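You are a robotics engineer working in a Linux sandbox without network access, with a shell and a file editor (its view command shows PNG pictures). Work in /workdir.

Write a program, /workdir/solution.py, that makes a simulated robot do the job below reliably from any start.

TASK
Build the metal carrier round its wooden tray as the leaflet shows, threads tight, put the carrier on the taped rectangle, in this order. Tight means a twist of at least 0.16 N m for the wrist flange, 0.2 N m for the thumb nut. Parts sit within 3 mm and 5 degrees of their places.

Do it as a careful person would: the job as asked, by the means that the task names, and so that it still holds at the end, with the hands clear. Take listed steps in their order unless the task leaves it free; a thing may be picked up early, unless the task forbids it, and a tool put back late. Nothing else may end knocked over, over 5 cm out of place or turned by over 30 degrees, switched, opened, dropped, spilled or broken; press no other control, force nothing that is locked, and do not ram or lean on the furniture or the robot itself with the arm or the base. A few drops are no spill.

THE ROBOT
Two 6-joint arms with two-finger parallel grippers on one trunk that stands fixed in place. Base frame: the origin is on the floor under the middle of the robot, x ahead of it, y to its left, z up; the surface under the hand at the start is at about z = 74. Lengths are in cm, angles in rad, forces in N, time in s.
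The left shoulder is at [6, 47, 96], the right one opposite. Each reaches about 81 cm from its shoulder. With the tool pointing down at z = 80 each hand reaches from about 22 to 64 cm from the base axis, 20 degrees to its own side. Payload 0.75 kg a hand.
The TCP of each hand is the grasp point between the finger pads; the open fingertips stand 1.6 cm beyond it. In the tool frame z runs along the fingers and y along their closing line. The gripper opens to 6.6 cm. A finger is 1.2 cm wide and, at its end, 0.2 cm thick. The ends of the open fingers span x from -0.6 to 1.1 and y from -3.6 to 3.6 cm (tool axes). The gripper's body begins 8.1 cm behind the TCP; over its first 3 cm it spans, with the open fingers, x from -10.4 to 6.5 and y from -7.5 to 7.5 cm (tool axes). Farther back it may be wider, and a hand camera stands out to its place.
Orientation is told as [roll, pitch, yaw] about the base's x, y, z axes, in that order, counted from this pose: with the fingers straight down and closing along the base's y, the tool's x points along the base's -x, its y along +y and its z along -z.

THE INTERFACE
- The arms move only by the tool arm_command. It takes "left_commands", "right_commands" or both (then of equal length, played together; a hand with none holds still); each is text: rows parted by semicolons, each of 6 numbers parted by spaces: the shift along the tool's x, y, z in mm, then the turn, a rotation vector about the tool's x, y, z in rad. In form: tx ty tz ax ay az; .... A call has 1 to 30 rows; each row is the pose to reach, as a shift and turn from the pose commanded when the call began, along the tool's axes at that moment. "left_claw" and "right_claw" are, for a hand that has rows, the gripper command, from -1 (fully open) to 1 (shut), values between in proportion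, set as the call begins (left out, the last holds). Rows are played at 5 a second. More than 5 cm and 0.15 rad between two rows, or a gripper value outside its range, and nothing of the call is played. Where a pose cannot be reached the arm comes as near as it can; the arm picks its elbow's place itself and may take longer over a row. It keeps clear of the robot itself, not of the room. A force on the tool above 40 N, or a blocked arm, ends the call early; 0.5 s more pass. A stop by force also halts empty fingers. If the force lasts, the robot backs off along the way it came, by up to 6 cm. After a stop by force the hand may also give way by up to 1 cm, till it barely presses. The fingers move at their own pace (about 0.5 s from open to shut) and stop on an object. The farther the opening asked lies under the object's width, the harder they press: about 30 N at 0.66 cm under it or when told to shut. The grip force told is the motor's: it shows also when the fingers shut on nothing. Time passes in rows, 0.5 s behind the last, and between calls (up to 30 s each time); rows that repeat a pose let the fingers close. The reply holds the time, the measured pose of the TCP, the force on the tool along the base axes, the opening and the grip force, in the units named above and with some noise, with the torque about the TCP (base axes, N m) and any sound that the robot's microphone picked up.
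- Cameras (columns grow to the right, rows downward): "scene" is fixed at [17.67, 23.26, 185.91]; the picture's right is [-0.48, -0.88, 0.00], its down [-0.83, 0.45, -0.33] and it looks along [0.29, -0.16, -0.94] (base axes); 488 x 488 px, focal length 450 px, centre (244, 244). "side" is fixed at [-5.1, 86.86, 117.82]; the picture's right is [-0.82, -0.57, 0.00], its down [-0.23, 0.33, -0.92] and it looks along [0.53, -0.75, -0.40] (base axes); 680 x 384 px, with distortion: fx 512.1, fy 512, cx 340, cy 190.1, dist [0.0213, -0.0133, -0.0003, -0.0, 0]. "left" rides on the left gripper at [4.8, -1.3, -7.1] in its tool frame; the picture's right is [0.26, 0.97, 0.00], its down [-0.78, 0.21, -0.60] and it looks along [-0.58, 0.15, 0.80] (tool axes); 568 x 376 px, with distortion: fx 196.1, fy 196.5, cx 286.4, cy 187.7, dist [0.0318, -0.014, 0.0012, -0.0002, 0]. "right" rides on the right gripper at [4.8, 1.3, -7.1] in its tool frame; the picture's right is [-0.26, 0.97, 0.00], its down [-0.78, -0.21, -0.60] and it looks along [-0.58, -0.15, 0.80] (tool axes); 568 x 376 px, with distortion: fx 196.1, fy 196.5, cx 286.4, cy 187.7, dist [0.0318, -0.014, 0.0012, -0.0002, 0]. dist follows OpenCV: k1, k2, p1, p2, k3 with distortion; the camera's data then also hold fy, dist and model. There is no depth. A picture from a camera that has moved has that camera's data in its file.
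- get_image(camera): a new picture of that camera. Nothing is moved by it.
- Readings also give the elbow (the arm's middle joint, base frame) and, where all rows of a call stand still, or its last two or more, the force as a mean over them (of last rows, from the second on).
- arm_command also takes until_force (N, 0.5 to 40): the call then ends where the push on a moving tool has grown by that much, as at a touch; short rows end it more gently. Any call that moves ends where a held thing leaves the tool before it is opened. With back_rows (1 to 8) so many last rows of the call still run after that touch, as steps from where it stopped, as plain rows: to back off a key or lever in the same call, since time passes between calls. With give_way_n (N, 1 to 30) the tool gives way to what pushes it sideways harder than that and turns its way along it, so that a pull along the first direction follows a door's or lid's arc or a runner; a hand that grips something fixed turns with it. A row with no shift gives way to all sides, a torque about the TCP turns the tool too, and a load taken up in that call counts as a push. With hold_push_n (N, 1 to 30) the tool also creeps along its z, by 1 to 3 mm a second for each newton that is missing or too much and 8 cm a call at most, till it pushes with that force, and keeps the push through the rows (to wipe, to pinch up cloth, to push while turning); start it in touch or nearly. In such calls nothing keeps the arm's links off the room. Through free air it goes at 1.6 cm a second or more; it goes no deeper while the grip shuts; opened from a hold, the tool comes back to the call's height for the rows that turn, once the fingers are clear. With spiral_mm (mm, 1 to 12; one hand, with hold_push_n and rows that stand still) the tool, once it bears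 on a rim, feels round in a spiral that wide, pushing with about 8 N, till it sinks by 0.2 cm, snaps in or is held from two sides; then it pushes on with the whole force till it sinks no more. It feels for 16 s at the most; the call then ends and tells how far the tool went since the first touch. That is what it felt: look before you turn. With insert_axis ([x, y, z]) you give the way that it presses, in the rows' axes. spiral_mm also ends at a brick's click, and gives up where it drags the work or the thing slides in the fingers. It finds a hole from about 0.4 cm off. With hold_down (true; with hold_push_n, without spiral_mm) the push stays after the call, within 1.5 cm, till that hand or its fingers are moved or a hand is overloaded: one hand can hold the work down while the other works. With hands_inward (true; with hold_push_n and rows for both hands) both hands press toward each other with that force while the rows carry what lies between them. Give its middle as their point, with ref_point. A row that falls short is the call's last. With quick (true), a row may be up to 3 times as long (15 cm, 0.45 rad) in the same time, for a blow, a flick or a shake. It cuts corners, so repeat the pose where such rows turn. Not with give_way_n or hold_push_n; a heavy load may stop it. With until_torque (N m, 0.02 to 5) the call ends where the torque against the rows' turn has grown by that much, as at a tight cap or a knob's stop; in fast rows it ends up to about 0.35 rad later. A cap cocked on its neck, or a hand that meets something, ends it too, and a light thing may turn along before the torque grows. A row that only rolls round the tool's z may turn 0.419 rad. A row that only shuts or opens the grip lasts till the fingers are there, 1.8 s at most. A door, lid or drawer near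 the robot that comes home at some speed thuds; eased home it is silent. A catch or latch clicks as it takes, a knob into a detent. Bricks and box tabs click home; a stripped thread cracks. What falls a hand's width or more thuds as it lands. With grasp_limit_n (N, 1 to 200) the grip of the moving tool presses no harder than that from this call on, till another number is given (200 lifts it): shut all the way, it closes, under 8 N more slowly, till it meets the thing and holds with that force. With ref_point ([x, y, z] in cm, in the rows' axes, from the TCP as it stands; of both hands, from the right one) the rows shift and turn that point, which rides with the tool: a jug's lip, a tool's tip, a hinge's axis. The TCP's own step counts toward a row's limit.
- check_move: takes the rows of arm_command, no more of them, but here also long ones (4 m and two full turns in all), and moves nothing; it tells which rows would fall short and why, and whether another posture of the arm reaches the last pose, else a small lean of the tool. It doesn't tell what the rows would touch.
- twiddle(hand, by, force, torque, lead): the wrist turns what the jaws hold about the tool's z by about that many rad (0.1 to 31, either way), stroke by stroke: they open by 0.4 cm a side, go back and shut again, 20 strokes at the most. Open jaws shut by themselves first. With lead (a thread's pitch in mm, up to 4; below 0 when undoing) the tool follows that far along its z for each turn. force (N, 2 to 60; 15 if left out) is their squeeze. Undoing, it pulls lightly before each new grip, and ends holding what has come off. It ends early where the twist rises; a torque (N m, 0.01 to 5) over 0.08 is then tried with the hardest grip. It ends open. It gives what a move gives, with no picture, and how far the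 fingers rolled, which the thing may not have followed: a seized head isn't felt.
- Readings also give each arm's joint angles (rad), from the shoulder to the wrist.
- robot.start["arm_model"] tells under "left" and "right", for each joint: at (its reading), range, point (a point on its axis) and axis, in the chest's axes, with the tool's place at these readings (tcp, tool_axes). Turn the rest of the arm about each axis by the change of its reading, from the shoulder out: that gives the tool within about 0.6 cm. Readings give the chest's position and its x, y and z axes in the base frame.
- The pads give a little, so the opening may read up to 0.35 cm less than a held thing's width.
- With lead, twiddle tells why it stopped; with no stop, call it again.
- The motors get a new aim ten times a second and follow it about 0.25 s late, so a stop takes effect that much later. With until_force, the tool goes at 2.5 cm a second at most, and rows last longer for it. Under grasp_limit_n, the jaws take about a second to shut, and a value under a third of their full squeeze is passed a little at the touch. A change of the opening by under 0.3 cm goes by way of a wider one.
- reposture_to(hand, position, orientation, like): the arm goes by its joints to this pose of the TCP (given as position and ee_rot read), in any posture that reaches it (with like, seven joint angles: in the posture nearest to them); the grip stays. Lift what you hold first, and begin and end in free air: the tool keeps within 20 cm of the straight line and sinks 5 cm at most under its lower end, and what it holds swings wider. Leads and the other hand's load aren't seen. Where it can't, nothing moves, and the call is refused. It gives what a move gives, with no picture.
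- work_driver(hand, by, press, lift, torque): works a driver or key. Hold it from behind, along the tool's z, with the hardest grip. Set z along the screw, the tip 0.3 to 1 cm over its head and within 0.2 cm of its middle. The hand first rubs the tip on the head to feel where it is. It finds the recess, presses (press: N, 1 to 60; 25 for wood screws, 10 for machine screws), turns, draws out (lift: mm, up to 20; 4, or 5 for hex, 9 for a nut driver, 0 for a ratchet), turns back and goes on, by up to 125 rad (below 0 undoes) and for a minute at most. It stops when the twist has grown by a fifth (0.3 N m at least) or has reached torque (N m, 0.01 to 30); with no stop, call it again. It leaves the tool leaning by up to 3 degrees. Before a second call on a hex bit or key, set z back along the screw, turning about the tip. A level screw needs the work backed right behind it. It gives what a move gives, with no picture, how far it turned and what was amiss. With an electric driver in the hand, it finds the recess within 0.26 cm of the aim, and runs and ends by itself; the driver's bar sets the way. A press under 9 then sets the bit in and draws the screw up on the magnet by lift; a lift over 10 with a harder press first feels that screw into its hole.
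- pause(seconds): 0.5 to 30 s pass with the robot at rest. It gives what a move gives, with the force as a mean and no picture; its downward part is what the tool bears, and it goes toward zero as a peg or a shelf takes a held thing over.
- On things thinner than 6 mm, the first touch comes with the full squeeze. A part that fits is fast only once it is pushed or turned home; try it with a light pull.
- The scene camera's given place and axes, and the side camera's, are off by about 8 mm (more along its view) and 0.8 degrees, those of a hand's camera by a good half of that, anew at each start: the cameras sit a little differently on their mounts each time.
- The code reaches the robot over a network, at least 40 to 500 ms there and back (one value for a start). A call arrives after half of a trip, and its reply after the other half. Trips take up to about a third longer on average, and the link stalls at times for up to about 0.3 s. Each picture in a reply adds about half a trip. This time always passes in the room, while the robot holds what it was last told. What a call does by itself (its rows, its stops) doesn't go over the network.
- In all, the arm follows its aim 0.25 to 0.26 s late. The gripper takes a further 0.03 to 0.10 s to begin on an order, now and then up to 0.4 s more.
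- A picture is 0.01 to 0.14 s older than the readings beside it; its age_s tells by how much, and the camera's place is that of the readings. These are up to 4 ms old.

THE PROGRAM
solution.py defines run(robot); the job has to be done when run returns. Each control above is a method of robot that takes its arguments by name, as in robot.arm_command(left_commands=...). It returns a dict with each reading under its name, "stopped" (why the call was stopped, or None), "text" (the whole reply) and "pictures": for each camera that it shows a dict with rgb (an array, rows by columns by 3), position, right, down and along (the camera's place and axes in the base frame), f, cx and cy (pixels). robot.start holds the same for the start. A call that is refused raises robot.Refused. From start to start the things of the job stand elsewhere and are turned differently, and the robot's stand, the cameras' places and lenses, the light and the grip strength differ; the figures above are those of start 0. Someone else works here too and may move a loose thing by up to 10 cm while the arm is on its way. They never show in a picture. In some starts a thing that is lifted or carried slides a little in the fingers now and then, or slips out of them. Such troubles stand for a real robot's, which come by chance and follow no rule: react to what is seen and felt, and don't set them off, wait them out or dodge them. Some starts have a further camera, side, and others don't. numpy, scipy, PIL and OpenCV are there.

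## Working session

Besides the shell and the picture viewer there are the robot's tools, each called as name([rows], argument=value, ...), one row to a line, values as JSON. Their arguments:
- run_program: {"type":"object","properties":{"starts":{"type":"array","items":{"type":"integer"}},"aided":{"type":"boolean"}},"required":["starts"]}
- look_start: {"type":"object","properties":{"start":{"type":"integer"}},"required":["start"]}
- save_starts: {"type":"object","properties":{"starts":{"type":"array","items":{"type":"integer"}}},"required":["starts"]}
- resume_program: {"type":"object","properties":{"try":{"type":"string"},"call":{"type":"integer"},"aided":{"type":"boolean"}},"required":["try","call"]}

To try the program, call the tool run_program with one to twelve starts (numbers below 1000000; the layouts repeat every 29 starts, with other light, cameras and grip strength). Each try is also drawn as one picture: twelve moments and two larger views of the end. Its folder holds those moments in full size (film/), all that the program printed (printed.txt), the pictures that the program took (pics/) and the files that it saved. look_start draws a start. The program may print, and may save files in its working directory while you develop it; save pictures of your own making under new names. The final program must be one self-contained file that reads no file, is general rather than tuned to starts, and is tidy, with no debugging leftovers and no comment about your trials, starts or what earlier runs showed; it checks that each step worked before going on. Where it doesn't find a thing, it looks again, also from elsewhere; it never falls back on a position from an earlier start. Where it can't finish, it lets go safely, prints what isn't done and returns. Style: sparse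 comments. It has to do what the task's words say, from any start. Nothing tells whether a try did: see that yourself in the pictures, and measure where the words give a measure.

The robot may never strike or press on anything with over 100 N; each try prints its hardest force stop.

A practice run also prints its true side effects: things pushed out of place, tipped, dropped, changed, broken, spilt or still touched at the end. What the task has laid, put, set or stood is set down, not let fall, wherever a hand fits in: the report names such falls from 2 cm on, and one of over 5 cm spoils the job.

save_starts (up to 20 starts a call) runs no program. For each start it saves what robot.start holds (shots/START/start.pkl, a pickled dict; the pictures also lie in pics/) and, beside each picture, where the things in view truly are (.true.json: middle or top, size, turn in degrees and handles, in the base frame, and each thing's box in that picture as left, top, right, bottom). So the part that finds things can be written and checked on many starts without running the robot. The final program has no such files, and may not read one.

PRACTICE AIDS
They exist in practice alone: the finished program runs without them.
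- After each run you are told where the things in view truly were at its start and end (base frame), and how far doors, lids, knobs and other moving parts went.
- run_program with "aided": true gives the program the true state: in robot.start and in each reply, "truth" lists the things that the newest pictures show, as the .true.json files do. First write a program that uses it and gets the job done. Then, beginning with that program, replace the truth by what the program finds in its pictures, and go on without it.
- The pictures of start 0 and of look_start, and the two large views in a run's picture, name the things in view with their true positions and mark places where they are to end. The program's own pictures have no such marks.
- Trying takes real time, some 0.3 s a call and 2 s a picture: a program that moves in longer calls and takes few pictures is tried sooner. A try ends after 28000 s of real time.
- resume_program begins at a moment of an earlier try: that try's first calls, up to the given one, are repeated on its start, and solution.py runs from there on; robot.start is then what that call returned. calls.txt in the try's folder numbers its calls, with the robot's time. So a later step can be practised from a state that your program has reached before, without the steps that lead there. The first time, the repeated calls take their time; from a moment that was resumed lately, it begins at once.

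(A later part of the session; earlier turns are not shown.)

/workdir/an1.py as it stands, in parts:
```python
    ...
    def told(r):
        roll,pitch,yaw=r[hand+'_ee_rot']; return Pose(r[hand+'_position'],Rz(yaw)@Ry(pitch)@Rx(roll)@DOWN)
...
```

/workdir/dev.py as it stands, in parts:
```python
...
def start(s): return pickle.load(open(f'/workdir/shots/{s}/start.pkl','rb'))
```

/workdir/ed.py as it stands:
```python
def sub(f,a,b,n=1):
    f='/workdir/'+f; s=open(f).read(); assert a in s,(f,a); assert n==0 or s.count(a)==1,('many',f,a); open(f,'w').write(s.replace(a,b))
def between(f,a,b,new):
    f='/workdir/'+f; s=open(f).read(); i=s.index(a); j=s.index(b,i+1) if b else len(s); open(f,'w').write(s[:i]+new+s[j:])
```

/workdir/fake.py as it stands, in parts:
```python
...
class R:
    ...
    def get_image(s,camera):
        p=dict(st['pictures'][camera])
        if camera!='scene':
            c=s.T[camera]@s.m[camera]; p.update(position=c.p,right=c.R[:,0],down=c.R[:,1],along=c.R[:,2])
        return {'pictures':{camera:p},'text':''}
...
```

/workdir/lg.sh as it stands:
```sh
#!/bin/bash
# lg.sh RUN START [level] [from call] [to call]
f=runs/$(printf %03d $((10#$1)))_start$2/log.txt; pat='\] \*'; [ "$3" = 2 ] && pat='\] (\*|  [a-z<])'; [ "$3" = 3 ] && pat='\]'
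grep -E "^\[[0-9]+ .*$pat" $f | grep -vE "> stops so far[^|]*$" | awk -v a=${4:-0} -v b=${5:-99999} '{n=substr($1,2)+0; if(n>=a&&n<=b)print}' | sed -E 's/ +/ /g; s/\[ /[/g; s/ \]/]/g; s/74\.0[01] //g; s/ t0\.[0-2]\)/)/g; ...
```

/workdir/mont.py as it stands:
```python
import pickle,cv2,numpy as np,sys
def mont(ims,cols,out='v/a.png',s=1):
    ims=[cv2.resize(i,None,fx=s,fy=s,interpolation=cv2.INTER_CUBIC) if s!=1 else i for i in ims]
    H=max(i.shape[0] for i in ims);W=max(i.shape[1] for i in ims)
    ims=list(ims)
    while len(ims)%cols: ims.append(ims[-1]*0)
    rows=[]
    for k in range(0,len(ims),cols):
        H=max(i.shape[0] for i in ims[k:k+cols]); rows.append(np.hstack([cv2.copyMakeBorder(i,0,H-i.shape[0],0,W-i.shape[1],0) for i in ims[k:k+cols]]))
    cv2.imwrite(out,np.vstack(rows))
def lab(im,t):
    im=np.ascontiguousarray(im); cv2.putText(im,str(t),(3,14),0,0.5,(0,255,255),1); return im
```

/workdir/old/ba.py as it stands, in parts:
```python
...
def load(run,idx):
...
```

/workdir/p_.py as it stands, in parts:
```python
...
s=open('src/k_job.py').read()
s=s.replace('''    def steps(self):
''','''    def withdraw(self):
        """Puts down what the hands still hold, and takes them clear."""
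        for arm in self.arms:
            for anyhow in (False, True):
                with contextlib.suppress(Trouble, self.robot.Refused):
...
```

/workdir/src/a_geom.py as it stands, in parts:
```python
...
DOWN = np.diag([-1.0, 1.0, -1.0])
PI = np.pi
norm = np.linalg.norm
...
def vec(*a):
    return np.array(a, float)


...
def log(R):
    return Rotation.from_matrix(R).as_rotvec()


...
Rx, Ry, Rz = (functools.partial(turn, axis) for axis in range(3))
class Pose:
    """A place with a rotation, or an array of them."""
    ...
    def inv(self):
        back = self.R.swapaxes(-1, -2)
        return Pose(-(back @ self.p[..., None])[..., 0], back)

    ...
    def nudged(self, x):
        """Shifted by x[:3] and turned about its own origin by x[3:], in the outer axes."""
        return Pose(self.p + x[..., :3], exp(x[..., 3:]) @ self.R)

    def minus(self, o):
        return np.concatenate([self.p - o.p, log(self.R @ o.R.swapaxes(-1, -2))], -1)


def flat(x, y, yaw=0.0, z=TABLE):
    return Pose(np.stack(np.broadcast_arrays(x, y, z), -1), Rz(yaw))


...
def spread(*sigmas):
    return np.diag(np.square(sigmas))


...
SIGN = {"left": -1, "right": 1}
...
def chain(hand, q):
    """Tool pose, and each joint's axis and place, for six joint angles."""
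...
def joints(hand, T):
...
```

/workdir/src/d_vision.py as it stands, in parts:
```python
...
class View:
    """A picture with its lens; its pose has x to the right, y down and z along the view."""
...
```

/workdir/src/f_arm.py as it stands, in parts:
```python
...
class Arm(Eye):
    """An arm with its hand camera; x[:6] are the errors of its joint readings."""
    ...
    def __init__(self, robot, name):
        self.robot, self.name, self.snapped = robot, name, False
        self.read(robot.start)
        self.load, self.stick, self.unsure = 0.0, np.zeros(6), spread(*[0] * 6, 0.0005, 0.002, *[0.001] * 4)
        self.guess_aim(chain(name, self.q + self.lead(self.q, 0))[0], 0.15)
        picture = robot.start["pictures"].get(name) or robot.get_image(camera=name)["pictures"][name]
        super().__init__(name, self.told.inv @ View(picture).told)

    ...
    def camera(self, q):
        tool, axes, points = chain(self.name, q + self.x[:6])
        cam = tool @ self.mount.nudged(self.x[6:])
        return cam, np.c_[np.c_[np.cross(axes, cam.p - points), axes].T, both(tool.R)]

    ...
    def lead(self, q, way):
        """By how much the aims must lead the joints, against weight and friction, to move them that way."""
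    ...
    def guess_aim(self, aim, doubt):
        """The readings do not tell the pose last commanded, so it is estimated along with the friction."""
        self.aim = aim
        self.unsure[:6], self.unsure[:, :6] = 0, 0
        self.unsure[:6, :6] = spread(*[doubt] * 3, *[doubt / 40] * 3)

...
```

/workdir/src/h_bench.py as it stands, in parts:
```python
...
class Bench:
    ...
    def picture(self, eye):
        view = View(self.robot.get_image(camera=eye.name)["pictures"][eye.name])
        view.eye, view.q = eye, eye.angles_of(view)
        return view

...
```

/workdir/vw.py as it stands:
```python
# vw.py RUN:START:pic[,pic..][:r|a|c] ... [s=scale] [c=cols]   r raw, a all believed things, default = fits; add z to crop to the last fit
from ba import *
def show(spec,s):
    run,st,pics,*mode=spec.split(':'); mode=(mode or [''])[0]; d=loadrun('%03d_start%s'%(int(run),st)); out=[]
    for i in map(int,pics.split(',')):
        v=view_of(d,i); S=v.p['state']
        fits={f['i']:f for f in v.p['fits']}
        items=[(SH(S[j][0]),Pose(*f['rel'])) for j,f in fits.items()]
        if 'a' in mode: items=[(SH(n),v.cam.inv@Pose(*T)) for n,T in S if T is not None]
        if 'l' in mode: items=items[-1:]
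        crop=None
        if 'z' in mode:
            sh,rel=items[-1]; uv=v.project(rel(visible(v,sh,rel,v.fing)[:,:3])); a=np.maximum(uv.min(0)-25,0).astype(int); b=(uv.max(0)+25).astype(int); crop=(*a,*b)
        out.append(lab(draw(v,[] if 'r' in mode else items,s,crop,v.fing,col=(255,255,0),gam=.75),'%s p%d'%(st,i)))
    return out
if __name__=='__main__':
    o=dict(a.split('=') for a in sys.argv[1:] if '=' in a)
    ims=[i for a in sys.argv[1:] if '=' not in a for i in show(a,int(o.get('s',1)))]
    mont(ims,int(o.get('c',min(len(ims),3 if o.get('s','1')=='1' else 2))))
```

```bash
cd /workdir && W=170 ./lg.sh 15 14 2 30 130 | grep -v settle | tail -42; echo; W=170 ./lg.sh 15 7 3 296 351 | grep -v settle | head -70
```

```text
[35 84s p16] * STEP 1 room for the tray
[35 84s p16] * STEP 2 the tray
[35 84s p16] * take left tray (37.81 16.21 y78.2) lean30 skew0 cost1.3
[43 97s p18] taken w0.30 F[1. -0. -10.] inhand [-0.14 0.04 0.23|-0.8 -0.1 -0.4] T[-25.06 -2.06 4.7] y-16 t1
[47 114s p18] watch 1 dist 22 [-0.64 0.43 0.64]
[49 114s p20] sight tray [0.08 -0.19 4.19|-0.6 0.0 -0.0] w0.30 F[-8. 12. 1.] T[-0.06 -0.19 5.7] y0 t1
[52 117s p22] sight tray [-0.17 0.03 2.85|-0.2 -0.0 0.2] w0.30 F[-2. 3. 2.] T[-0.05 0.01 4.4] y0 t1
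[52 117s p22] aligned [-0.17 0.03 2.85|-0.2 -0.0 0.2]
[56 120s p24] sight tray [0.36 0.08 2.59|-0.1 -0.9 0.0] w0.30 F[3. -3. -1.] T[0.45 0.07 4.2] y0 t1
[56 120s p24] aligned [0.36 0.08 2.59|-0.1 -0.9 0.0]
[62 128s p24] dipped [0.01 0.05 1.93|-0.2 -0.2 0.1] w0.30 F[-1. 3. 5.] T[0.36 0.08 3.6] y0 t1
[65 137s p24] feel [0.15 0.09 1.73|0.3 -0.5 0.1] -> [-0.11 -0.12 0.99|0.2 0.3 0.1] w0.30 F[3. -7. 6.]
[68 146s p24] feel [0.25 0.02 1.01|0.0 -0.5 0.1] -> [0.33 -0.10 0.93|-0.2 -0.9 -0.1] w0.30 F[0. 0. 10.]
[69 148s p24] lower False calls 7 [0.35 0.02 1.03|0.4 -0.5 -0.2] w0.30 F[-8. 14. 5.] T[0.65 0.06 2.7] y0 t9
[72 150s p26] sight tray [0.71 0.04 3.01|0.4 -8.2 -0.2] w0.30 F[0. -2. -9.] T[0.55 0.06 4.6] y0 t9
[76 155s p28] sight tray [0.10 0.04 2.92|-0.1 -0.4 0.2] w0.30 F[-9. 16. 1.] T[0.15 -0.01 4.5] y1 t1
[76 155s p28] aligned [0.10 0.04 2.92|-0.1 -0.4 0.2]
[81 159s p30] sight tray [0.29 0.11 2.58|-0.0 -0.4 0.2] w0.30 F[2. -5. -3.] T[0.26 0.08 4.2] y0 t1
[81 159s p30] aligned [0.29 0.11 2.58|-0.0 -0.4 0.2]
[84 164s p30] dipped [0.04 0.01 1.98|-0.2 0.1 0.1] w0.30 F[-2. 6. 4.] T[0.26 0.08 3.6] y0 t1
[90 178s p30] feel [0.17 0.15 1.02|0.0 -0.4 -0.0] -> [0.35 0.13 0.96|-0.1 -1.0 -0.1] w0.30 F[6. -10. 9.]
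[93 188s p30] feel [0.31 0.13 1.00|0.2 -0.7 0.1] -> [0.35 0.14 1.00|0.3 -0.8 0.1] w0.30 F[1. -1. 9.]
[94 190s p30] lower False calls 10 [0.35 0.12 0.97|0.2 -0.9 0.0] w0.30 F[-3. 5. 6.] T[0.56 0.16 2.7] y0 t9
[97 192s p32] sight tray [0.71 0.14 3.12|0.5 -7.9 0.1] w0.30 F[3. -5. -9.] T[0.56 0.16 4.7] y0 t9
[101 197s p34] sight tray [0.27 0.04 3.01|-0.1 -0.2 -0.2] w0.30 F[-3. 8. 2.] T[0.25 -0.02 4.6] y0 t1
[101 197s p34] aligned [0.27 0.04 3.01|-0.1 -0.2 -0.2]
[105 200s p36] sight tray [0.31 0.01 2.56|-0.3 -0.0 -0.3] w0.30 F[-0. 1. -2.] T[0.25 -0.02 4.2] y0 t1
[105 200s p36] aligned [0.31 0.01 2.56|-0.3 -0.0 -0.3]
[110 204s p38] sight tray [0.38 -0.04 2.72|-0.3 -0.7 0.3] w0.30 F[11. -24. -6.] T[0.35 -0.02 4.3] y1 t1
[110 204s p38] aligned [0.38 -0.04 2.72|-0.3 -0.7 0.3]
[113 210s p38] dipped [-0.02 -0.05 1.95|-0.3 -0.1 0.0] w0.30 F[-3. 5. 5.] T[0.15 -0.01 3.6] y0 t1
[117 220s p38] feel [0.31 0.03 1.42|0.3 -0.9 0.1] -> [0.05 -0.11 1.02|0.3 -0.2 0.3] w0.30 F[-8. 14. 5.]
[120 230s p38] feel [0.22 -0.01 0.99|0.1 -0.5 0.0] -> [0.33 -0.06 0.95|-0.0 -0.7 -0.1] w0.30 F[-7. 14. 7.]
[121 231s p38] lower False calls 8 [0.34 -0.03 0.98|0.3 -1.0 0.1] w0.30 F[6. -11. 11.] T[0.55 -0.04 2.7] y0 t9
[124 234s p40] sight tray [0.71 0.02 2.95|0.6 -8.0 -0.0] w0.30 F[2. -5. -8.] T[0.55 -0.04 4.5] y0 t9
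[125 236s p40] * TROUBLE the left arm does not reach far enough line<align<aim<insert<lodge<install<persist

[298 554s p89] 87 right carrier sh0.90 ti1.00 pa0.18 off1.3 d [0.08 0.06 -0.07] [-0.1 0. -0.2]
[298 554s p89] 87 right plate sh0.86 ti0.50 pa0.75 off1.8 d [0.05 -0. -0.08] [-0.3 0.3 -0.5]
[298 554s p89] 87 right plate sh0.86 ti0.50 pa0.75 off2.0 d [0.06 0.01 0.52] [-0.3 0.3 -0.5]
[298 554s p89] 88 left carrier sh0.92 ti1.00 pa0.10 off0.9 d [-0.06 -0.1 0.02] [0.1 -0.1 0.2]
[298 554s p89] 88 left plate sh0.76 ti0.50 pa0.53 off2.0 d [-0. -0.02 0.08] [0.2 -0.5 0.4]
[298 554s p89] 88 left plate sh0.74 ti0.50 pa0.53 off2.4 d [0.02 -0.03 0.67] [0.2 -0.5 0.4]
[298 554s p89] sight plate [0.03 -0.24 2.74|-0.4 0.1 -0.1] w0.34 F[-4. 3. 2.] T[8.19 -0.21 10.7] y0 t0
[298 554s p89] aligned [0.03 -0.24 2.74|-0.4 0.1 -0.1]
[299 557s p89] dipped [-0.01 -0.00 1.73|0.6 0.2 -0.2] w0.34 F[-0. 1. 4.] T[8.05 -0.06 9.6] y0 t1
[301 561s p89] lower True calls 2 [0.01 -0.05 0.18|0.0 -0.0 -0.0] w0.34 F[2. -1. 4.] T[8.05 -0.06 8.1] y0 t0
[303 561s p91] 89 right carrier sh0.94 ti1.00 pa0.10 off1.1 d [0.07 0.08 -0.06] [-0.1 0. -0.2]
[303 561s p91] 89 right plate sh0.87 ti0.50 pa0.67 off1.4 d [0.14 0.09 -0.06] [0.2 0. 0.2]
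[303 561s p91] 89 right plate sh0.87 ti0.50 pa0.67 off1.6 d [0.14 0.09 0.53] [0.2 0.1 0.2]
[303 561s p91] 90 left carrier sh0.91 ti1.00 pa0.12 off1.3 d [-0.09 -0. 0.01] [0.1 -0.1 0.2]
[303 561s p91] 90 left plate sh0.77 ti0.50 pa0.53 off1.9 d [0. -0.07 0.1] [-0.1 -0.7 -0.2]
[303 561s p91] 90 left plate sh0.77 ti0.50 pa0.52 off2.2 d [0.03 -0.08 0.7] [-0.1 -0.8 -0.2]
[303 561s p91] sight plate [0.05 -0.04 0.17|-0.1 -0.4 0.0] w0.34 F[2. -1. 4.] T[8.05 -0.06 8.1] y0 t0
[308 568s p93] 91 right carrier sh0.94 ti1.00 pa0.12 off0.9 d [0.1 0.02 -0.04] [-0.1 -0. -0.1]
[308 568s p93] 91 right plate sh0.87 ti0.50 pa0.67 off1.9 d [-0.01 -0.01 -0.22] [-0.6 0.4 0.4]
[308 568s p93] 92 left carrier sh0.93 ti1.00 pa0.13 off0.8 d [-0.11 -0.05 0.] [0.1 -0.1 -0.]
[308 568s p93] 92 left plate sh0.80 ti0.50 pa0.62 off0.4 d [-0.02 0.04 0.01] [0.5 -0.3 -0.3]
[308 568s p93] * installed plate [0.03 -0.01 0.08|-0.1 -0.2 0.2] T[8.13 0.01 7.9] y0 t0
[308 568s p93] * STEP 6 the head
[308 568s p93] * take right head (71.36 -37.90 y17.9) lean30 skew0 cost6.6
[312 580s p94] 93 right head sh0.55 ti0.98 pa0.90 off2.5 d [0.3 0.17 0.08] [0.3 -0.1 0.2]
[312 580s p94] 93 right head sh0.63 ti0.99 pa0.92 off5.6 d [-0.08 0.01 0.29] [0. 0.7 0.4]
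[312 580s p94] * TROUBLE the head is not where it should be measure<come_to<grasp<take<carry<relay<<genexpr><fetch<install<persist
[314 583s p95] 94 right head sh0.88 ti0.99 pa1.00 off4.3 d [0.05 -0.06 0.25] [0.1 -0.3 -0.]
[314 583s p95] * take right head (71.34 -37.98 74.20 y17.8) lean30 skew0 cost6.4
[316 586s p96] 95 right head sh0.83 ti1.00 pa0.95 off6.3 d [0.04 -0.01 0.39] [0.2 -0.3 -0.]
[316 586s p96] 95 right head sh0.84 ti1.00 pa0.95 off6.1 d [0.04 -0.01 0.39] [0.2 -0.3 -0.]
[316 586s p96] * TROUBLE the head is not where it should be measure<come_to<grasp<take<carry<relay<<genexpr><fetch<install<persist
[318 589s p97] 96 right head sh0.85 ti1.00 pa0.85 off2.9 d [0.17 0.26 0.15] [0.1 -0.2 -0.1]
[318 589s p97] * take right head (71.48 -37.78 74.19 y17.7) lean30 skew0 cost7.0
[320 592s p98] 97 right head sh0.82 ti1.00 pa0.96 off6.0 d [-0.09 -0.22 0.37] [0.2 -0.2 0.]
[320 592s p98] 97 right head sh0.81 ti1.00 pa0.96 off5.8 d [-0.09 -0.22 0.37] [0.2 -0.2 0.]
[320 592s p98] * TROUBLE the head is not where it should be measure<come_to<grasp<take<carry<relay<<genexpr><fetch<install<persist
[322 595s p99] 98 right head sh0.90 ti1.00 pa0.96 off2.8 d [-0.06 -0.03 0.16] [0.1 -0.1 0.]
[322 595s p99] * take right head (71.35 -37.86 74.20 y17.8) lean30 skew0 cost6.5
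[324 598s p100] 99 right head sh0.84 ti1.00 pa0.94 off5.9 d [0.03 -0.12 0.36] [0.1 -0.2 0.]
[324 598s p100] 99 right head sh0.85 ti1.00 pa0.94 off5.7 d [0.03 -0.12 0.37] [0.1 -0.2 0.]
[324 598s p100] * TROUBLE the head is not where it should be measure<come_to<grasp<take<carry<relay<<genexpr><fetch<install<persist
[326 601s p101] 100 right head sh0.92 ti0.98 pa1.00 off2.7 d [0.04 -0.08 0.14] [-0. -0.2 0.1]
[326 601s p101] * take right head (71.36 -38.00 74.20 y17.9) lean30 skew0 cost6.4
[328 605s p102] 101 right head sh0.81 ti1.00 pa0.95 off5.2 d [0.04 0.01 0.33] [0.2 -0. -0.1]
[328 605s p102] 101 right head sh0.80 ti1.00 pa0.95 off5.0 d [0.05 0.01 0.33] [0.2 -0. -0.1]
[335 616s p103] 102 right head sh0.79 ti0.84 pa0.74 off1.0 d [0.07 0.02 0.13] [-0.3 -0.4 -0.3]
[335 616s p103] 102 right head sh0.80 ti0.78 pa0.74 off1.5 d [0.07 0.02 0.74] [-0.2 -0.4 -0.2]
[335 616s p103] taken w3.76 F[20. 3. -11.] inhand [0.17 0.00 -0.06|-0.2 0.2 0.0] T[-17.07 -59.26 6.2] y-30 t0
[337 623s p104] 103 right head sh0.85 ti0.78 pa0.74 off0.3 d [-0.02 0.01 0.01] [-0.1 0.2 0.]
[337 623s p104] 103 right head sh0.84 ti0.79 pa0.74 off1.2 d [-0.02 0.01 0.6] [-0.1 0.2 0.]
[343 633s p105] 104 right head sh0.40 ti0.76 pa0.96 off2.7 d [0.81 0.29 -0.07] [-0. 0.1 -1.2]
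[343 633s p105] 104 right head sh0.38 ti0.77 pa0.92 off1.6 d [1.21 0.29 0.04] [-0.1 -0. -5.6]
[343 633s p105] * TROUBLE the head is not where it should be measure<set_down<carry<relay<<genexpr><fetch<install<persist
[345 636s p106] 105 right head sh0.46 ti0.92 pa0.95 off2.6 d [0.99 0.12 0.04] [-0. -0. -0.8]
[345 636s p106] 105 right head sh0.49 ti0.95 pa0.96 off1.5 d [1.45 0.16 0.03] [-0.1 0.1 -0.1]
[347 638s p107] 106 right head sh0.62 ti0.84 pa1.00 off1.9 d [0.64 0.11 0.02] [-0.1 0. -1.5]
[347 638s p107] * take left head (30.64 -10.86 74.02 y88.4) lean-30 skew0 cost1.3
[351 651s p108] 107 left head sh0.37 ti0.75 pa0.69 off1.7 d [0.23 -0.27 0.01] [-0. -0.2 -0.1]
[351 651s p108] 107 left head sh0.41 ti0.76 pa0.80 off1.4 d [0.2 -1.77 0.] [0. -0. -0.8]
[351 651s p108] Traceback (most recent call last):
[351 651s p108] real 842 cpu 48
[351 651s p108] left x [1.95 -0.41 0.35 -2.83 -3.02 1.71] [0.44 -0.25 -0.28] [-0.13 0.22 -0.24] stick [0.1 -0.8 -0.1 -0. -0.2 0.2]
[351 651s p108] right x [-1.91 -0.63 0.24 3.94 1.61 1.65] [-0.51 0.15 0.53] [-0.15 -0.2 -0.16] stick [-0.1 0.4 0.1 -0.1 0.1 -0.6]
```

```bash
cd /workdir && cat > tc.py <<'E'
# tc.py RUN START name from to : per-call truth of a thing in the carrier's frame
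from dev import *
import pickle
run,st,name,a,b=sys.argv[1:6]
d=pickle.load(open('runs/%03d_start%s/data.pkl'%(int(run),st),'rb'))
for n in range(int(a),int(b)+1):
    k,g,r=d['calls'][n-1]
    if k!='arm_command' or 'left_commands' not in g: print(n,k,g.get('camera','')); continue
    C=[t for t in r['truth'] if t['name']=='carrier'][0]; F=flat(*C['centre'][:2],np.radians(C['yaw']))@Pose((0,.7,0))
    p=np.array(r['left_position']); P=min([t for t in r['truth'] if name in t['name']],key=lambda t:norm(t['centre']-p))
    ro,pi,ya=r['left_ee_rot']; T=Pose(p,Rz(ya)@Ry(pi)@Rx(ro)@DOWN)
    print(n,len(g['left_commands'].split(';')),np.round(joints('left',T),4),'tcp',np.round(F.inv(p),2),'T',np.round(F.inv(np.array(P['centre'])),2),P['tilt'],np.round(r['left_force']))
E
python tc.py 15 14 tray 52 63; python tc.py 15 14 tray 76 85; sed -n 1,174p src/a_geom.py | sed -n '/^SHOULDER/,$p'
```

```text
52 get_image left
53 2 [1.058 0.848 1.234 0.369 0.565 2.53 ] tcp [-0.16 -8.74  5.76] T [0.16 0.09 4.  ] 1 [-7. 13.  3.]
54 2 [1.058 0.847 1.234 0.381 0.56  2.514] tcp [-0.   -8.75  5.89] T [0.45 0.07 4.2 ] 1 [ 3. -3. -1.]
55 get_image right
56 get_image left
57 2 [1.058 0.846 1.228 0.368 0.574 2.529] tcp [-0.06 -8.77  6.01] T [0.36 0.08 4.2 ] 1 [-1.  2. -7.]
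58 2 [1.058 0.846 1.228 0.371 0.567 2.528] tcp [ 0.05 -8.69  6.11] T [0.46 0.17 4.4 ] 1 [ 2. -3. -2.]
59 2 [1.058 0.846 1.227 0.37  0.568 2.529] tcp [ 0.06 -8.69  6.12] T [0.46 0.17 4.4 ] 1 [ 2. -4. -2.]
60 2 [1.059 0.845 1.228 0.368 0.567 2.53 ] tcp [ 0.06 -8.69  6.13] T [0.46 0.17 4.4 ] 1 [ 2. -4. -2.]
61 2 [1.059 0.85  1.226 0.372 0.569 2.519] tcp [ 0.02 -8.77  5.87] T [0.45 0.07 4.1 ] 1 [-6.  9.  2.]
62 6 [1.059 0.861 1.226 0.369 0.565 2.524] tcp [-0.09 -8.76  5.25] T [0.36 0.08 3.6 ] 1 [-1.  3.  5.]
63 5 [1.062 0.865 1.23  0.366 0.545 2.523] tcp [ 0.03 -8.75  4.97] T [0.46 0.17 3.4 ] 3 [ 1. -0.  5.]
76 get_image left
77 2 [1.08  0.913 1.049 0.195 0.794 2.7  ] tcp [ 0.05 -8.89  5.91] T [0.16 0.09 4.2 ] 1 [-7. 13.  2.]
78 2 [1.081 0.914 1.049 0.204 0.784 2.695] tcp [ 0.29 -8.93  5.99] T [0.45 0.07 4.2 ] 1 [ 4. -7. -2.]
79 2 [1.08  0.915 1.048 0.195 0.788 2.699] tcp [ 0.15 -8.84  5.88] T [0.26 0.08 4.2 ] 1 [ 2. -5. -3.]
80 get_image right
81 get_image left
82 2 [1.081 0.913 1.04  0.193 0.807 2.696] tcp [ 0.11 -8.92  6.15] T [0.26 0.08 4.4 ] 1 [-1.  2. -7.]
83 2 [1.081 0.916 1.04  0.196 0.796 2.696] tcp [ 0.27 -8.89  6.06] T [0.45 0.07 4.3 ] 1 [-1.  1.  3.]
84 7 [1.081 0.926 1.043 0.195 0.79  2.698] tcp [ 0.11 -8.92  5.34] T [0.26 0.08 3.6 ] 1 [-2.  6.  4.]
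85 5 [1.081 0.931 1.046 0.192 0.771 2.7  ] tcp [ 0.22 -8.78  5.02] T [0.36 0.18 3.3 ] 3 [ 2. -0.  6.]
SHOULDER = {"left": vec(6, 47, 96), "right": vec(6, -47, 96)}
SIGN = {"left": -1, "right": 1}
UPPER, CRANK, FORE, WRIST = 30.59, 0.196, 30.0, 19.98


def chain(hand, q):
    """Tool pose, and each joint's axis and place, for six joint angles."""
    s, q = SIGN[hand], np.moveaxis(q, -1, 0)
    R1 = Rz(s * q[0])
    R2 = R1 @ Ry(q[1] + CRANK)
    elbow = SHOULDER[hand] + UPPER * R2[..., 2]
    R3 = R2 @ Ry(q[2] - CRANK)
    wrist = elbow + FORE * R3[..., 2]
    R4 = R3 @ Rz(s * q[3])
    R6 = R4 @ Ry(q[4]) @ Rz(s * q[5])
    shoulder = SHOULDER[hand] + 0 * elbow
    axes = np.stack([s * R1[..., 2], R1[..., 1], R1[..., 1], s * R3[..., 2], R4[..., 1], s * R6[..., 2]], -2)
    return Pose(wrist + WRIST * R6[..., 2], R6), axes, np.stack([shoulder, shoulder, elbow, wrist, wrist, wrist], -2)


def stretch(hand, T):
    return norm(T.p - WRIST * T.R[..., 2] - SHOULDER[hand], axis=-1)


def joints(hand, T):
    s = SIGN[hand]
    x, y, z = np.moveaxis(T.p - WRIST * T.R[..., 2] - SHOULDER[hand], -1, 0)
    bend = np.arccos(np.clip((x * x + y * y + z * z - UPPER ** 2 - FORE ** 2) / (2 * UPPER * FORE), -1, 1))
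    az = np.arctan2(y, x)
    up = np.arctan2(np.hypot(x, y), z) - np.arctan2(FORE * np.sin(bend), UPPER + FORE * np.cos(bend))
    M = (Rz(az) @ Ry(up + bend)).swapaxes(-1, -2) @ T.R
    return np.stack([s * az, up - CRANK, bend + CRANK, s * np.arctan2(M[..., 1, 2], M[..., 0, 2]),
                     np.arccos(np.clip(M[..., 2, 2], -1, 1)), s * np.arctan2(M[..., 2, 1], -M[..., 2, 0])], -1)
```

```bash
cd /workdir && cat > t5.py <<'E'
from dev import *
import pickle
for st in (14,13,6,4):
  d=pickle.load(open('runs/015_start%d/data.pkl'%st,'rb')); out=[]
  for i,p in enumerate(d['pics']):
    if p['cam']!='left': continue
    n=p['n']; r=d['calls'][n-1][2]
    m=max(j for j in range(n) if d['calls'][j][0]=='arm_command' and 'left_commands' in d['calls'][j][1]); r0=d['calls'][m][2]
    def T(r):
        ro,pi,ya=r['left_ee_rot']; return Pose(r['left_position'],Rz(ya)@Ry(pi)@Rx(ro)@DOWN)
    A=chain('left',p['q'])[0]
    out.append(np.r_[n,A.minus(T(r0))*(1,1,1,57,57,57), A.minus(T(r))[:3] if 'left_position' in r else [9,9,9]])
  out=np.array(out); print(st,'rms',np.sqrt((out**2).mean(0))[1:].round(3))
  if st==14: print(out.round(2)[-16:])
E
python t5.py; W=170 ./lg.sh 15 14 3 76 85
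```

```text
14 rms [0.121 0.174 0.025 0.063 0.06  0.042 9.    9.    9.   ]
[[ 31.    -0.05  -0.13  -0.03   0.01  -0.    -0.04   9.     9.     9.  ]
 [ 33.    -0.03  -0.18  -0.05  -0.02   0.07   0.04   9.     9.     9.  ]
 [ 35.     0.01  -0.06   0.04  -0.12   0.09  -0.02   9.     9.     9.  ]
 [ 38.     0.01  -0.15   0.01  -0.02   0.04   0.     9.     9.     9.  ]
 [ 43.     0.01  -0.17   0.03  -0.07  -0.03  -0.02   9.     9.     9.  ]
 [ 49.     0.11  -0.22   0.    -0.08  -0.05   0.01   9.     9.     9.  ]
 [ 52.     0.04  -0.21   0.02  -0.04  -0.04  -0.04   9.     9.     9.  ]
 [ 56.     0.03  -0.21   0.01   0.01  -0.04  -0.03   9.     9.     9.  ]
 [ 72.     0.05  -0.18   0.03  -0.08  -0.01  -0.05   9.     9.     9.  ]
 [ 76.     0.01  -0.2    0.02  -0.04   0.07  -0.     9.     9.     9.  ]
 [ 81.     0.02  -0.18   0.03  -0.1   -0.05  -0.06   9.     9.     9.  ]
 [ 97.     0.03  -0.22   0.02  -0.02   0.02  -0.04   9.     9.     9.  ]
 [101.     0.03  -0.18  -0.04  -0.08   0.    -0.04   9.     9.     9.  ]
 [105.     0.01  -0.22   0.03  -0.06   0.03  -0.05   9.     9.     9.  ]
 [110.     0.05  -0.21  -0.     0.04   0.01  -0.07   9.     9.     9.  ]
 [124.     0.02  -0.25   0.02  -0.03  -0.03  -0.04   9.     9.     9.  ]]
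13 rms [0.182 0.128 0.067 0.094 0.117 0.068 9.    9.    9.   ]
6 rms [0.082 0.153 0.04  0.063 0.051 0.08  9.    9.    9.   ]
4 rms [0.114 0.095 0.052 0.102 0.138 0.064 9.    9.    9.   ]
[76 155s p28] 26 right carrier sh0.93 ti0.97 pa0.42 off1.4 d [-0.02 -0.01 -0.04] [-0.1 -0.1 -0.2]
[76 155s p28] 26 right tray sh0.90 ti0.74 pa0.82 off1.2 d [0.02 -0. -0.19] [-0.4 -0.3 -0.2]
[76 155s p28] 26 right tray sh0.90 ti0.76 pa0.82 off0.8 d [0.03 0.01 0.39] [-0.4 -0.4 -0.2]
[76 155s p28] 27 left carrier sh0.93 ti0.80 pa0.02 off0.3 d [0. -0.05 0.02] [-0. 0. 0.1]
[76 155s p28] 27 left tray sh0.67 ti1.00 pa0.25 off1.6 d [-0. 0.02 0.22] [0.3 0.5 0.1]
[76 155s p28] 27 left tray sh0.68 ti1.00 pa0.25 off1.8 d [-0.01 0.01 0.82] [0.3 0.4 0.2]
[76 155s p28] sight tray [0.10 0.04 2.92|-0.1 -0.4 0.2] w0.30 F[-9. 16. 1.] T[0.15 -0.01 4.5] y1 t1
[76 155s p28] aligned [0.10 0.04 2.92|-0.1 -0.4 0.2]
[79 159s p28] settle True 3 [0.13 -0.08 0.52|-0.5 -0.1 0.1]
[81 159s p30] 28 right carrier sh0.92 ti1.00 pa0.41 off1.4 d [-0.02 -0.01 -0.06] [-0.1 -0.1 -0.1]
[81 159s p30] 28 right tray sh0.90 ti0.78 pa0.82 off1.2 d [-0.01 -0.02 -0.18] [-0.2 -0.3 -0.1]
[81 159s p30] 28 right tray sh0.90 ti0.81 pa0.82 off0.8 d [-0. -0.01 0.4] [-0.2 -0.3 -0.1]
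[81 159s p30] 29 left carrier sh0.83 ti0.74 pa0.02 off0.2 d [-0. -0.04 0.01] [0. 0. 0.]
[81 159s p30] 29 left tray sh0.69 ti1.00 pa0.25 off1.9 d [-0.03 0.09 0.25] [0.7 0.6 0.4]
[81 159s p30] 29 left tray sh0.70 ti1.00 pa0.26 off1.9 d [-0.02 0. 0.85] [0.7 0.6 0.4]
[81 159s p30] sight tray [0.29 0.11 2.58|-0.0 -0.4 0.2] w0.30 F[2. -5. -3.] T[0.26 0.08 4.2] y0 t1
[81 159s p30] aligned [0.29 0.11 2.58|-0.0 -0.4 0.2]
[83 162s p30] settle True 2 [0.08 -0.23 0.73|-0.3 0.1 0.0]
[84 164s p30] dipped [0.04 0.01 1.98|-0.2 0.1 0.1] w0.30 F[-2. 6. 4.] T[0.26 0.08 3.6] y0 t1
```

```bash
cd /workdir && cat > t5.py <<'E'
from dev import *
import pickle
for st in (14,13,6,4,8,9):
 d=pickle.load(open('runs/015_start%d/data.pkl'%st,'rb'))
 for h in ('left','right'):
  A=[];y=[];ax=[]
  for i,p in enumerate(d['pics']):
    if p['cam']!=h: continue
    n=p['n']
    m=[j for j in range(n) if d['calls'][j][0]=='arm_command' and h+'_commands' in d['calls'][j][1]]
    if not m: continue
    r=d['calls'][m[-1]][2]
    ro,pi,ya=r[h+'_ee_rot']; T=Pose(r[h+'_position'],Rz(ya)@Ry(pi)@Rx(ro)@DOWN)
    V=chain(h,p['q'])[0]
    A.append(np.c_[T.R,np.eye(3)]); y.append(V.p-T.p); ax.append(V.minus(T)[3:]@T.R)
  A=np.vstack(A);y=np.concatenate(y); s=np.linalg.lstsq(A,y,rcond=None)[0]; s1=np.linalg.lstsq(A[:,:3],y,rcond=None)[0]; s2=np.linalg.lstsq(A[:,3:],y,rcond=None)[0]
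  print(st,h,len(y)//3,'raw %.3f'%np.sqrt((y**2).mean()),'both',s.round(3),'%.3f'%np.std(y-A@s),'tool only %.3f'%np.std(y-A[:,:3]@s1),'base only %.3f'%np.std(y-A[:,3:]@s2),'rot',np.degrees(np.mean(ax,0)).round(3),np.degrees(np.std(ax,0)).round(3), 'mount',np.round(d['pics'][i]['mount'][0],2) if 0 else '')
st=start(14); print({k:v for k,v in st.items() if k.startswith('left')}); print({k:v for k,v in st['pictures']['left'].items() if k!='rgb'})
E
python t5.py
```

```text
14 left 22 raw 0.123 both [ 0.123  0.093 -0.048  0.111 -0.094 -0.08 ] 0.021 tool only 0.058 base only 0.068 rot [-0.026  0.028  0.037] [0.048 0.056 0.033] mount 
14 right 17 raw 0.250 both [ 0.144 -0.108  0.018 -0.02   0.106 -0.22 ] 0.162 tool only 0.172 base only 0.180 rot [0.064 0.325 0.162] [0.112 0.286 0.159] mount 
13 left 128 raw 0.134 both [ 0.119  0.121 -0.088  0.127 -0.094 -0.104] 0.036 tool only 0.087 base only 0.102 rot [-0.029  0.087 -0.041] [0.088 0.084 0.05 ] mount 
13 right 109 raw 0.222 both [ 0.087 -0.094  0.071  0.04   0.187 -0.084] 0.142 tool only 0.156 base only 0.158 rot [ 0.006  0.113 -0.102] [0.165 0.107 0.156] mount 
6 left 196 raw 0.103 both [-0.035 -0.115 -0.089 -0.021  0.125 -0.077] 0.027 tool only 0.075 base only 0.073 rot [-0.019  0.    -0.044] [0.059 0.062 0.059] mount 
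6 right 96 raw 0.138 both [-0.053  0.019  0.077 -0.035  0.033 -0.005] 0.121 tool only 0.124 base only 0.126 rot [-0.02  -0.066 -0.005] [0.107 0.072 0.066] mount 
4 left 142 raw 0.091 both [-0.116 -0.017 -0.037 -0.099  0.01  -0.043] 0.028 tool only 0.054 base only 0.069 rot [ 0.087  0.066 -0.046] [0.096 0.09  0.051] mount 
4 right 66 raw 0.073 both [-0.01   0.026  0.062  0.005 -0.005  0.07 ] 0.065 tool only 0.067 base only 0.069 rot [ 0.118 -0.049 -0.057] [0.122 0.13  0.063] mount 
8 left 148 raw 0.121 both [-0.143  0.072 -0.112 -0.131 -0.071 -0.102] 0.028 tool only 0.061 base only 0.096 rot [ 0.041 -0.013  0.037] [0.05  0.049 0.036] mount 
8 right 61 raw 0.131 both [ 0.051  0.089  0.045  0.062 -0.028 -0.033] 0.109 tool only 0.116 base only 0.123 rot [-0.06 -0.08 -0.04] [0.112 0.118 0.07 ] mount 
9 left 169 raw 0.129 both [ 0.108 -0.107 -0.097  0.113  0.1   -0.072] 0.039 tool only 0.066 base only 0.098 rot [-0.007  0.073 -0.038] [0.083 0.071 0.054] mount 
9 right 96 raw 0.149 both [-0.065 -0.089  0.117 -0.026  0.108  0.064] 0.104 tool only 0.117 base only 0.121 rot [ 0.04  -0.071 -0.005] [0.142 0.113 0.063] mount 
{'left_position': [33.27, 12.18, 100.77], 'left_ee_rot': [0.01, 0.007, -0.002], 'left_force': [0.8, -0.6, -0.1], 'left_moment': [0.01, -0.02, 0.01], 'left_gripper_width': 6.6, 'left_finger_force': 0.1, 'left_joint angles': [0.906, 0.3, 0.0, 1.342, 0.0, 1.511, 0.904], 'left_elbow': [14.88, 35.38, 123.05]}
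{'position': array([ 28.63,  10.75, 107.83]), 'right': array([-0.256,  0.967,  0.011]), 'down': array([0.78 , 0.2  , 0.593]), 'along': array([ 0.571,  0.16 , -0.805]), 'f': 196.1, 'cx': 286.4, 'cy': 187.7, 'fy': 196.5, 'dist': array([ 0.032, -0.014,  0.001, -0.   ,  0.   ]), 'model': 'radial', 'age_s': 0.049}
```

```bash
cd /workdir && cat > t5.py <<'E'
from dev import *
import pickle
for h in ('left','right'):
 for st in (13,6,4,8,9,10,12,20,5):
  d=pickle.load(open('runs/015_start%d/data.pkl'%st,'rb'))
  A=[];y=[];Rr=[];Ar=[]
  for i,p in enumerate(d['pics']):
    if p['cam']!=h: continue
    n=p['n']
    m=[j for j in range(n) if d['calls'][j][0]=='arm_command']
    if not m or (h+'_commands' in d['calls'][m[-1]][1] and len(d['calls'][m[-1]][1][h+'_commands'].split(';'))>6 and h=='right'): continue
    r=d['calls'][m[-1]][2]
    ro,pi,ya=r[h+'_ee_rot']; T=Pose(r[h+'_position'],Rz(ya)@Ry(pi)@Rx(ro)@DOWN)
    C=Pose(p['position'],np.c_[p['right'],p['down'],p['along']]); U,_,Vt=np.linalg.svd(C.R); C=Pose(C.p,U@Vt)
    A.append(np.c_[T.R,np.eye(3)]); y.append(C.p-T.p); Rr.append(T.R.T@C.R); Ar.append(T.R)
  A=np.vstack(A);y=np.concatenate(y); s=np.linalg.lstsq(A,y,rcond=None)[0]
  R0=np.array([(0.2588,0.9659,0),(-0.776,0.208,-0.596),(-0.576,0.154,0.803)]).T if h=='left' else np.array([(-0.2588,0.9659,0),(-0.776,-0.208,-0.596),(-0.576,-0.154,0.803)]).T
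  U,_,Vt=np.linalg.svd(R0); R0=U@Vt
  w=np.array([log(R@R0.T) for R in Rr]); B=np.vstack([np.c_[np.eye(3),R.T] for R in Ar]); sr=np.linalg.lstsq(B,w.ravel(),rcond=None)[0]
  s0=start(st); ro,pi,ya=s0[h+'_ee_rot']; T=Pose(s0[h+'_position'],Rz(ya)@Ry(pi)@Rx(ro)@DOWN)
  print(st,h,len(y)//3,s.round(3),'%.3f'%np.std(y-A@s),'start b',(s0['pictures'][h]['position']-T(s[:3])).round(2),'rot',np.degrees(sr).round(2),'%.3f'%np.degrees(np.std(w.ravel()-B@sr)))
E
python t5.py; sed -n '/^class View/,/def soften/p' src/d_vision.py
```

```text
13 left 128 [ 4.805 -1.272 -7.094  0.116 -0.099 -0.089] 0.019 start b [ 0.11 -0.12 -0.08] rot [-0.02 -0.06  0.15  0.01 -0.11  0.02] 0.042
6 left 196 [ 4.806 -1.272 -7.09  -0.022  0.124 -0.073] 0.021 start b [-0.04  0.12 -0.08] rot [-0.02 -0.05  0.17  0.01 -0.02  0.07] 0.048
4 left 142 [ 4.806 -1.272 -7.081 -0.102 -0.003 -0.051] 0.018 start b [-0.13  0.01 -0.05] rot [-0.03 -0.04  0.18  0.1  -0.06 -0.07] 0.040
8 left 148 [ 4.803 -1.27  -7.104 -0.13  -0.07  -0.095] 0.021 start b [-0.14 -0.08 -0.11] rot [-0.02 -0.05  0.17 -0.02 -0.01 -0.06] 0.041
9 left 169 [ 4.808 -1.274 -7.079  0.108  0.096 -0.068] 0.025 start b [ 0.09  0.11 -0.1 ] rot [-0.02 -0.05  0.14  0.04 -0.05 -0.03] 0.053
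10 left 191 [ 4.803 -1.274 -7.084  0.138 -0.047 -0.079] 0.018 start b [ 0.13 -0.02 -0.06] rot [-0.02 -0.05  0.17 -0.06  0.04  0.02] 0.041
12 left 184 [ 4.804 -1.271 -7.08   0.109  0.043 -0.06 ] 0.021 start b [ 0.11  0.07 -0.06] rot [-0.02 -0.05  0.15 -0.06  0.05  0.03] 0.047
20 left 177 [ 4.803 -1.271 -7.09   0.122 -0.085 -0.086] 0.019 start b [ 0.1  -0.09 -0.09] rot [-0.02 -0.04  0.16 -0.08  0.06 -0.12] 0.041
5 left 167 [ 4.805 -1.272 -7.09   0.114  0.019 -0.061] 0.023 start b [ 0.07  0.03 -0.1 ] rot [-0.02 -0.05  0.16  0.02 -0.03 -0.01] 0.046
13 right 68 [ 4.81   1.268 -7.089  0.042  0.064  0.011] 0.016 start b [0.04 0.08 0.  ] rot [ 0.02 -0.05 -0.19  0.02 -0.08  0.02] 0.037
6 right 51 [ 4.804  1.273 -7.08  -0.063 -0.026  0.017] 0.013 start b [-0.06 -0.01  0.  ] rot [ 0.02 -0.05 -0.14  0.01 -0.03  0.08] 0.037
4 right 35 [ 4.805  1.277 -7.079  0.01  -0.046  0.008] 0.014 start b [ 0.01 -0.08 -0.  ] rot [ 0.03 -0.04 -0.17  0.11 -0.06 -0.1 ] 0.033
8 right 32 [ 4.807  1.268 -7.092  0.045 -0.064 -0.003] 0.016 start b [ 0.04 -0.07 -0.  ] rot [ 0.03 -0.05 -0.17 -0.01 -0.   -0.08] 0.032
9 right 54 [ 4.807  1.271 -7.097 -0.056  0.054  0.003] 0.014 start b [-0.06  0.04 -0.02] rot [ 0.02 -0.05 -0.15  0.04 -0.05 -0.01] 0.038
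10 right 54 [ 4.805  1.274 -7.085  0.018  0.067  0.006] 0.014 start b [0.   0.05 0.01] rot [ 0.02 -0.06 -0.14 -0.05  0.05  0.02] 0.030
12 right 43 [ 4.806  1.272 -7.083 -0.033  0.045 -0.   ] 0.022 start b [-0.05  0.05 -0.01] rot [ 0.02 -0.05 -0.16 -0.06  0.03  0.05] 0.048
20 right 59 [ 4.803  1.27  -7.099  0.039  0.071  0.006] 0.014 start b [0.01 0.06 0.  ] rot [ 0.02 -0.04 -0.14 -0.09  0.04 -0.11] 0.037
5 right 40 [ 4.802  1.268 -7.086 -0.016  0.06   0.005] 0.018 start b [-0.    0.08  0.01] rot [ 0.02 -0.04 -0.17  0.02 -0.01 -0.02] 0.032
class View:
    """A picture with its lens; its pose has x to the right, y down and z along the view."""

    def __init__(self, pic):
        self.rgb = np.asarray(pic["rgb"])
        u, _, vt = np.linalg.svd(np.c_[pic["right"], pic["down"], pic["along"]])
        self.told = self.pose = Pose(pic["position"], u @ vt)
        self.f = vec(pic["f"], pic.get("fy", pic["f"]))
        self.c = vec(pic["cx"], pic["cy"]) - 0.5
        self.dist = np.array(pic.get("dist", np.zeros(5)), float)
        self.size = vec(*self.rgb.shape[1::-1])
        self.smooth = cv2.GaussianBlur(self.rgb.astype(np.float32), (0, 0), 0.7)
        r, g, b = cv2.split(self.smooth)
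        total = r + g + b + 40
        self.feat = cv2.merge([np.sqrt(total / 3) / 5, 4 * (2 * g - r - b) / total, 2.5 * (r - b) / total])
        self.maps = {}

    def project(self, P):
        x, y = (P[..., i] / np.maximum(P[..., 2], 0.5) for i in (0, 1))
        k1, k2, p1, p2, _ = self.dist
        r2 = np.minimum(x * x + y * y, 3.5)
        k = 1 + k1 * r2 + k2 * r2 * r2
        return np.stack([x * k + 2 * p1 * x * y + p2 * (r2 + 2 * x * x),
                         y * k + p1 * (r2 + 2 * y * y) + 2 * p2 * x * y], -1) * self.f + self.c

    def inside(self, uv, border=3):
        return np.all((uv > border) & (uv < self.size - 1 - border), -1)

    def pick(self, maps, layer, uv, outside):
        at = np.clip(uv + 0.5, 0, self.size - 1).astype(int)
        return np.where(self.inside(uv, 0), maps[layer, at[..., 1], at[..., 0]], outside)

    def soften(self, name, size):
```

```bash
cd /workdir && cat > p_.py <<'E'
from ed import *
f='src/f_arm.py'
between(f,'    def __init__(self, robot, name):','    def camera(self, q):','''    def __init__(self, robot, name):
        at = vec(4.805, SIGN[name] * 1.272, -7.087)
        super().__init__(name, Pose(at, Rz(np.arctan2(at[1], at[0])) @ Ry(-0.6393) @ Rz(PI / 2)))
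        self.robot, self.snapped, self.biases = robot, False, [np.zeros(6)]
        self.read(robot.start)
        self.biases = []
        self.angles_of(View(robot.start["pictures"].get(name) or robot.get_image(camera=name)["pictures"][name]))
        self.load, self.stick, self.unsure = 0.0, np.zeros(6), spread(*[0] * 6, 0.0005, 0.002, *[0.001] * 4)
        self.guess_aim(chain(name, self.q + self.lead(self.q, 0))[0], 0.15)

    def read(self, reply):
        roll, pitch, yaw = reply[self.name + "_ee_rot"]
        self.raw = Pose(reply[self.name + "_position"], Rz(yaw) @ Ry(pitch) @ Rx(roll) @ DOWN)
        self.told = self.raw.nudged(np.median(self.biases, 0))
        self.q, self.width = joints(self.name, self.told), reply[self.name + "_gripper_width"]
        self.reply, self.squeeze = reply, reply[self.name + "_finger_force"]
        self.twist = -self.told.R[:, 2] @ reply[self.name + "_moment"]
        sounds = reply.get("heard") or ""
        self.snapped = (self.snapped or "snap" in sounds or "click" in sounds) and "pop" not in sounds

    def angles_of(self, view):
        """The joint readings behind a picture. The tool's pose is read with a bias that the camera's place lacks."""
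        self.told = view.told @ self.mount.inv
        self.q = joints(self.name, self.told)
        self.biases = self.biases[-20:] + [self.told.minus(self.raw)]
        return self.q

''')
E
python p_.py; cat > t5.py <<'E'
from dev import *
import pickle
for h in ('left','right'):
 for st in (13,6,4):
  d=pickle.load(open('runs/015_start%d/data.pkl'%st,'rb')); out=[]
  class R: start=start(st)
  a=Arm(R(),h)
  for i,p in enumerate(d['pics']):
    if p['cam']!=h: continue
    m=[j for j in range(p['n']) if d['calls'][j][0]=='arm_command' and h+'_commands' in d['calls'][j][1]]
    if not m: continue
    a.read(d['calls'][m[-1]][2]); T=a.told; pp=dict(p); pp['rgb']=np.zeros((8,8,3),np.uint8)
    a.angles_of(View(pp)); out.append(a.told.minus(T)*(1,1,1,57,57,57))
  out=np.array(out); print(st,h,'median abs',np.median(np.abs(out),0).round(3),'90%',np.percentile(np.abs(out),90,0).round(3))
E
python t5.py; grep -n "\.told" src/*.py | grep -v "^src/f_arm"
```

```text
13 left median abs [0.016 0.013 0.019 0.026 0.03  0.033] 90% [0.039 0.037 0.041 0.069 0.077 0.082]
6 left median abs [0.013 0.011 0.013 0.031 0.032 0.031] 90% [0.033 0.039 0.039 0.084 0.079 0.08 ]
4 left median abs [0.013 0.011 0.013 0.026 0.027 0.029] 90% [0.031 0.029 0.033 0.065 0.074 0.061]
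13 right median abs [0.024 0.048 0.116 0.082 0.1   0.062] 90% [0.081 0.251 0.43  0.189 0.263 0.234]
6 right median abs [0.019 0.027 0.028 0.043 0.034 0.035] 90% [0.064 0.201 0.435 0.169 0.11  0.145]
4 right median abs [0.018 0.034 0.019 0.045 0.03  0.027] 90% [0.068 0.187 0.084 0.129 0.066 0.152]
src/d_vision.py:15:        self.told = self.pose = Pose(pic["position"], u @ vt)
src/h_bench.py:17:        self.scene = Eye("scene", View(robot.start["pictures"]["scene"]).told)
```

```bash
cd /workdir && python vw.py 15:7:93,95,104,107 s=1 c=2; cat src/d_vision.py | sed -n '/^class Fit/,$p'
```

```text
class Fit:
    """The pose of a shape in the camera's frame, fitted to the picture from a guess with a covariance."""

    def __init__(self, view, shape, guess, cov, others=()):
        self.rel, self.share, self.tint, self.seen, self.part, self.score = guess, 0.0, 0.0, 0.0, 0.0, -1.0
        E = visible(view, shape, guess, others, 5.0)
        if E[:, 6].sum() < 3:
            return
        root = np.linalg.cholesky(cov)
        spots = shape.spots[unhidden(view, guess(shape.spots[:, :3]), others)]
        tries = [self.refine(view, shape, guess, root, z, others, spots, (2.5, 2, 1.5))
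                 for z in rough_poses(view, E, spots, guess, root)]
        z = max(tries, key=lambda t: t[0])[1]
        self.score, z = self.refine(view, shape, guess, root, z, others, spots, (1.2, 1, 1))
        self.off = norm(z)
        E = shape.edges(self.rel.inv.p, 0.506)
        E = E[~shape.hides(self.rel.inv.p, E[:, :3], -0.02)]
        self.part = E[unhidden(view, self.rel(E[:, :3]), others), 6].sum() / (E[:, 6].sum() + 1e-9)

    def refine(self, view, shape, guess, root, z, others, spots, sigmas):
        self.rel = guess.nudged(root @ z)
        E = visible(view, shape, self.rel, others, 3.5)
        self.seen = E[:, 6].sum()
        if self.seen < 3:
            return -1.0, z
        for sigma in sigmas:
            r, w, J, self.share = matches(view, E, self.rel, sigma)
            w = w * 0.6 / sigma ** 2
            self.info, self.pull = J.T @ (J * w[:, None]), J.T @ (w * r)
            self.at = self.rel
            z = z + np.linalg.solve(root.T @ self.info @ root + np.eye(6), root.T @ self.pull - z)
            self.rel = guess.nudged(root @ z)
        self.tint = float(tint(view, spots, self.rel))
        return self.share + 0.4 * self.tint - 0.006 * z @ z, z

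    def verdict(self):
        """The pose by the picture alone, and its weight."""
        rel = self.at.nudged(np.linalg.solve(self.info + spread(0.5, 0.5, 0.5, 8, 8, 8), self.pull))
        noise = lever(rel.p) @ spread(*[0.03] * 3, *[0.0012] * 3) @ lever(rel.p).T
        noise += spread(0.02, 0.02, 0.003 * norm(rel.p), *[0.003] * 3)
        return rel, np.linalg.solve(np.eye(6) + self.info @ noise, self.info)
```

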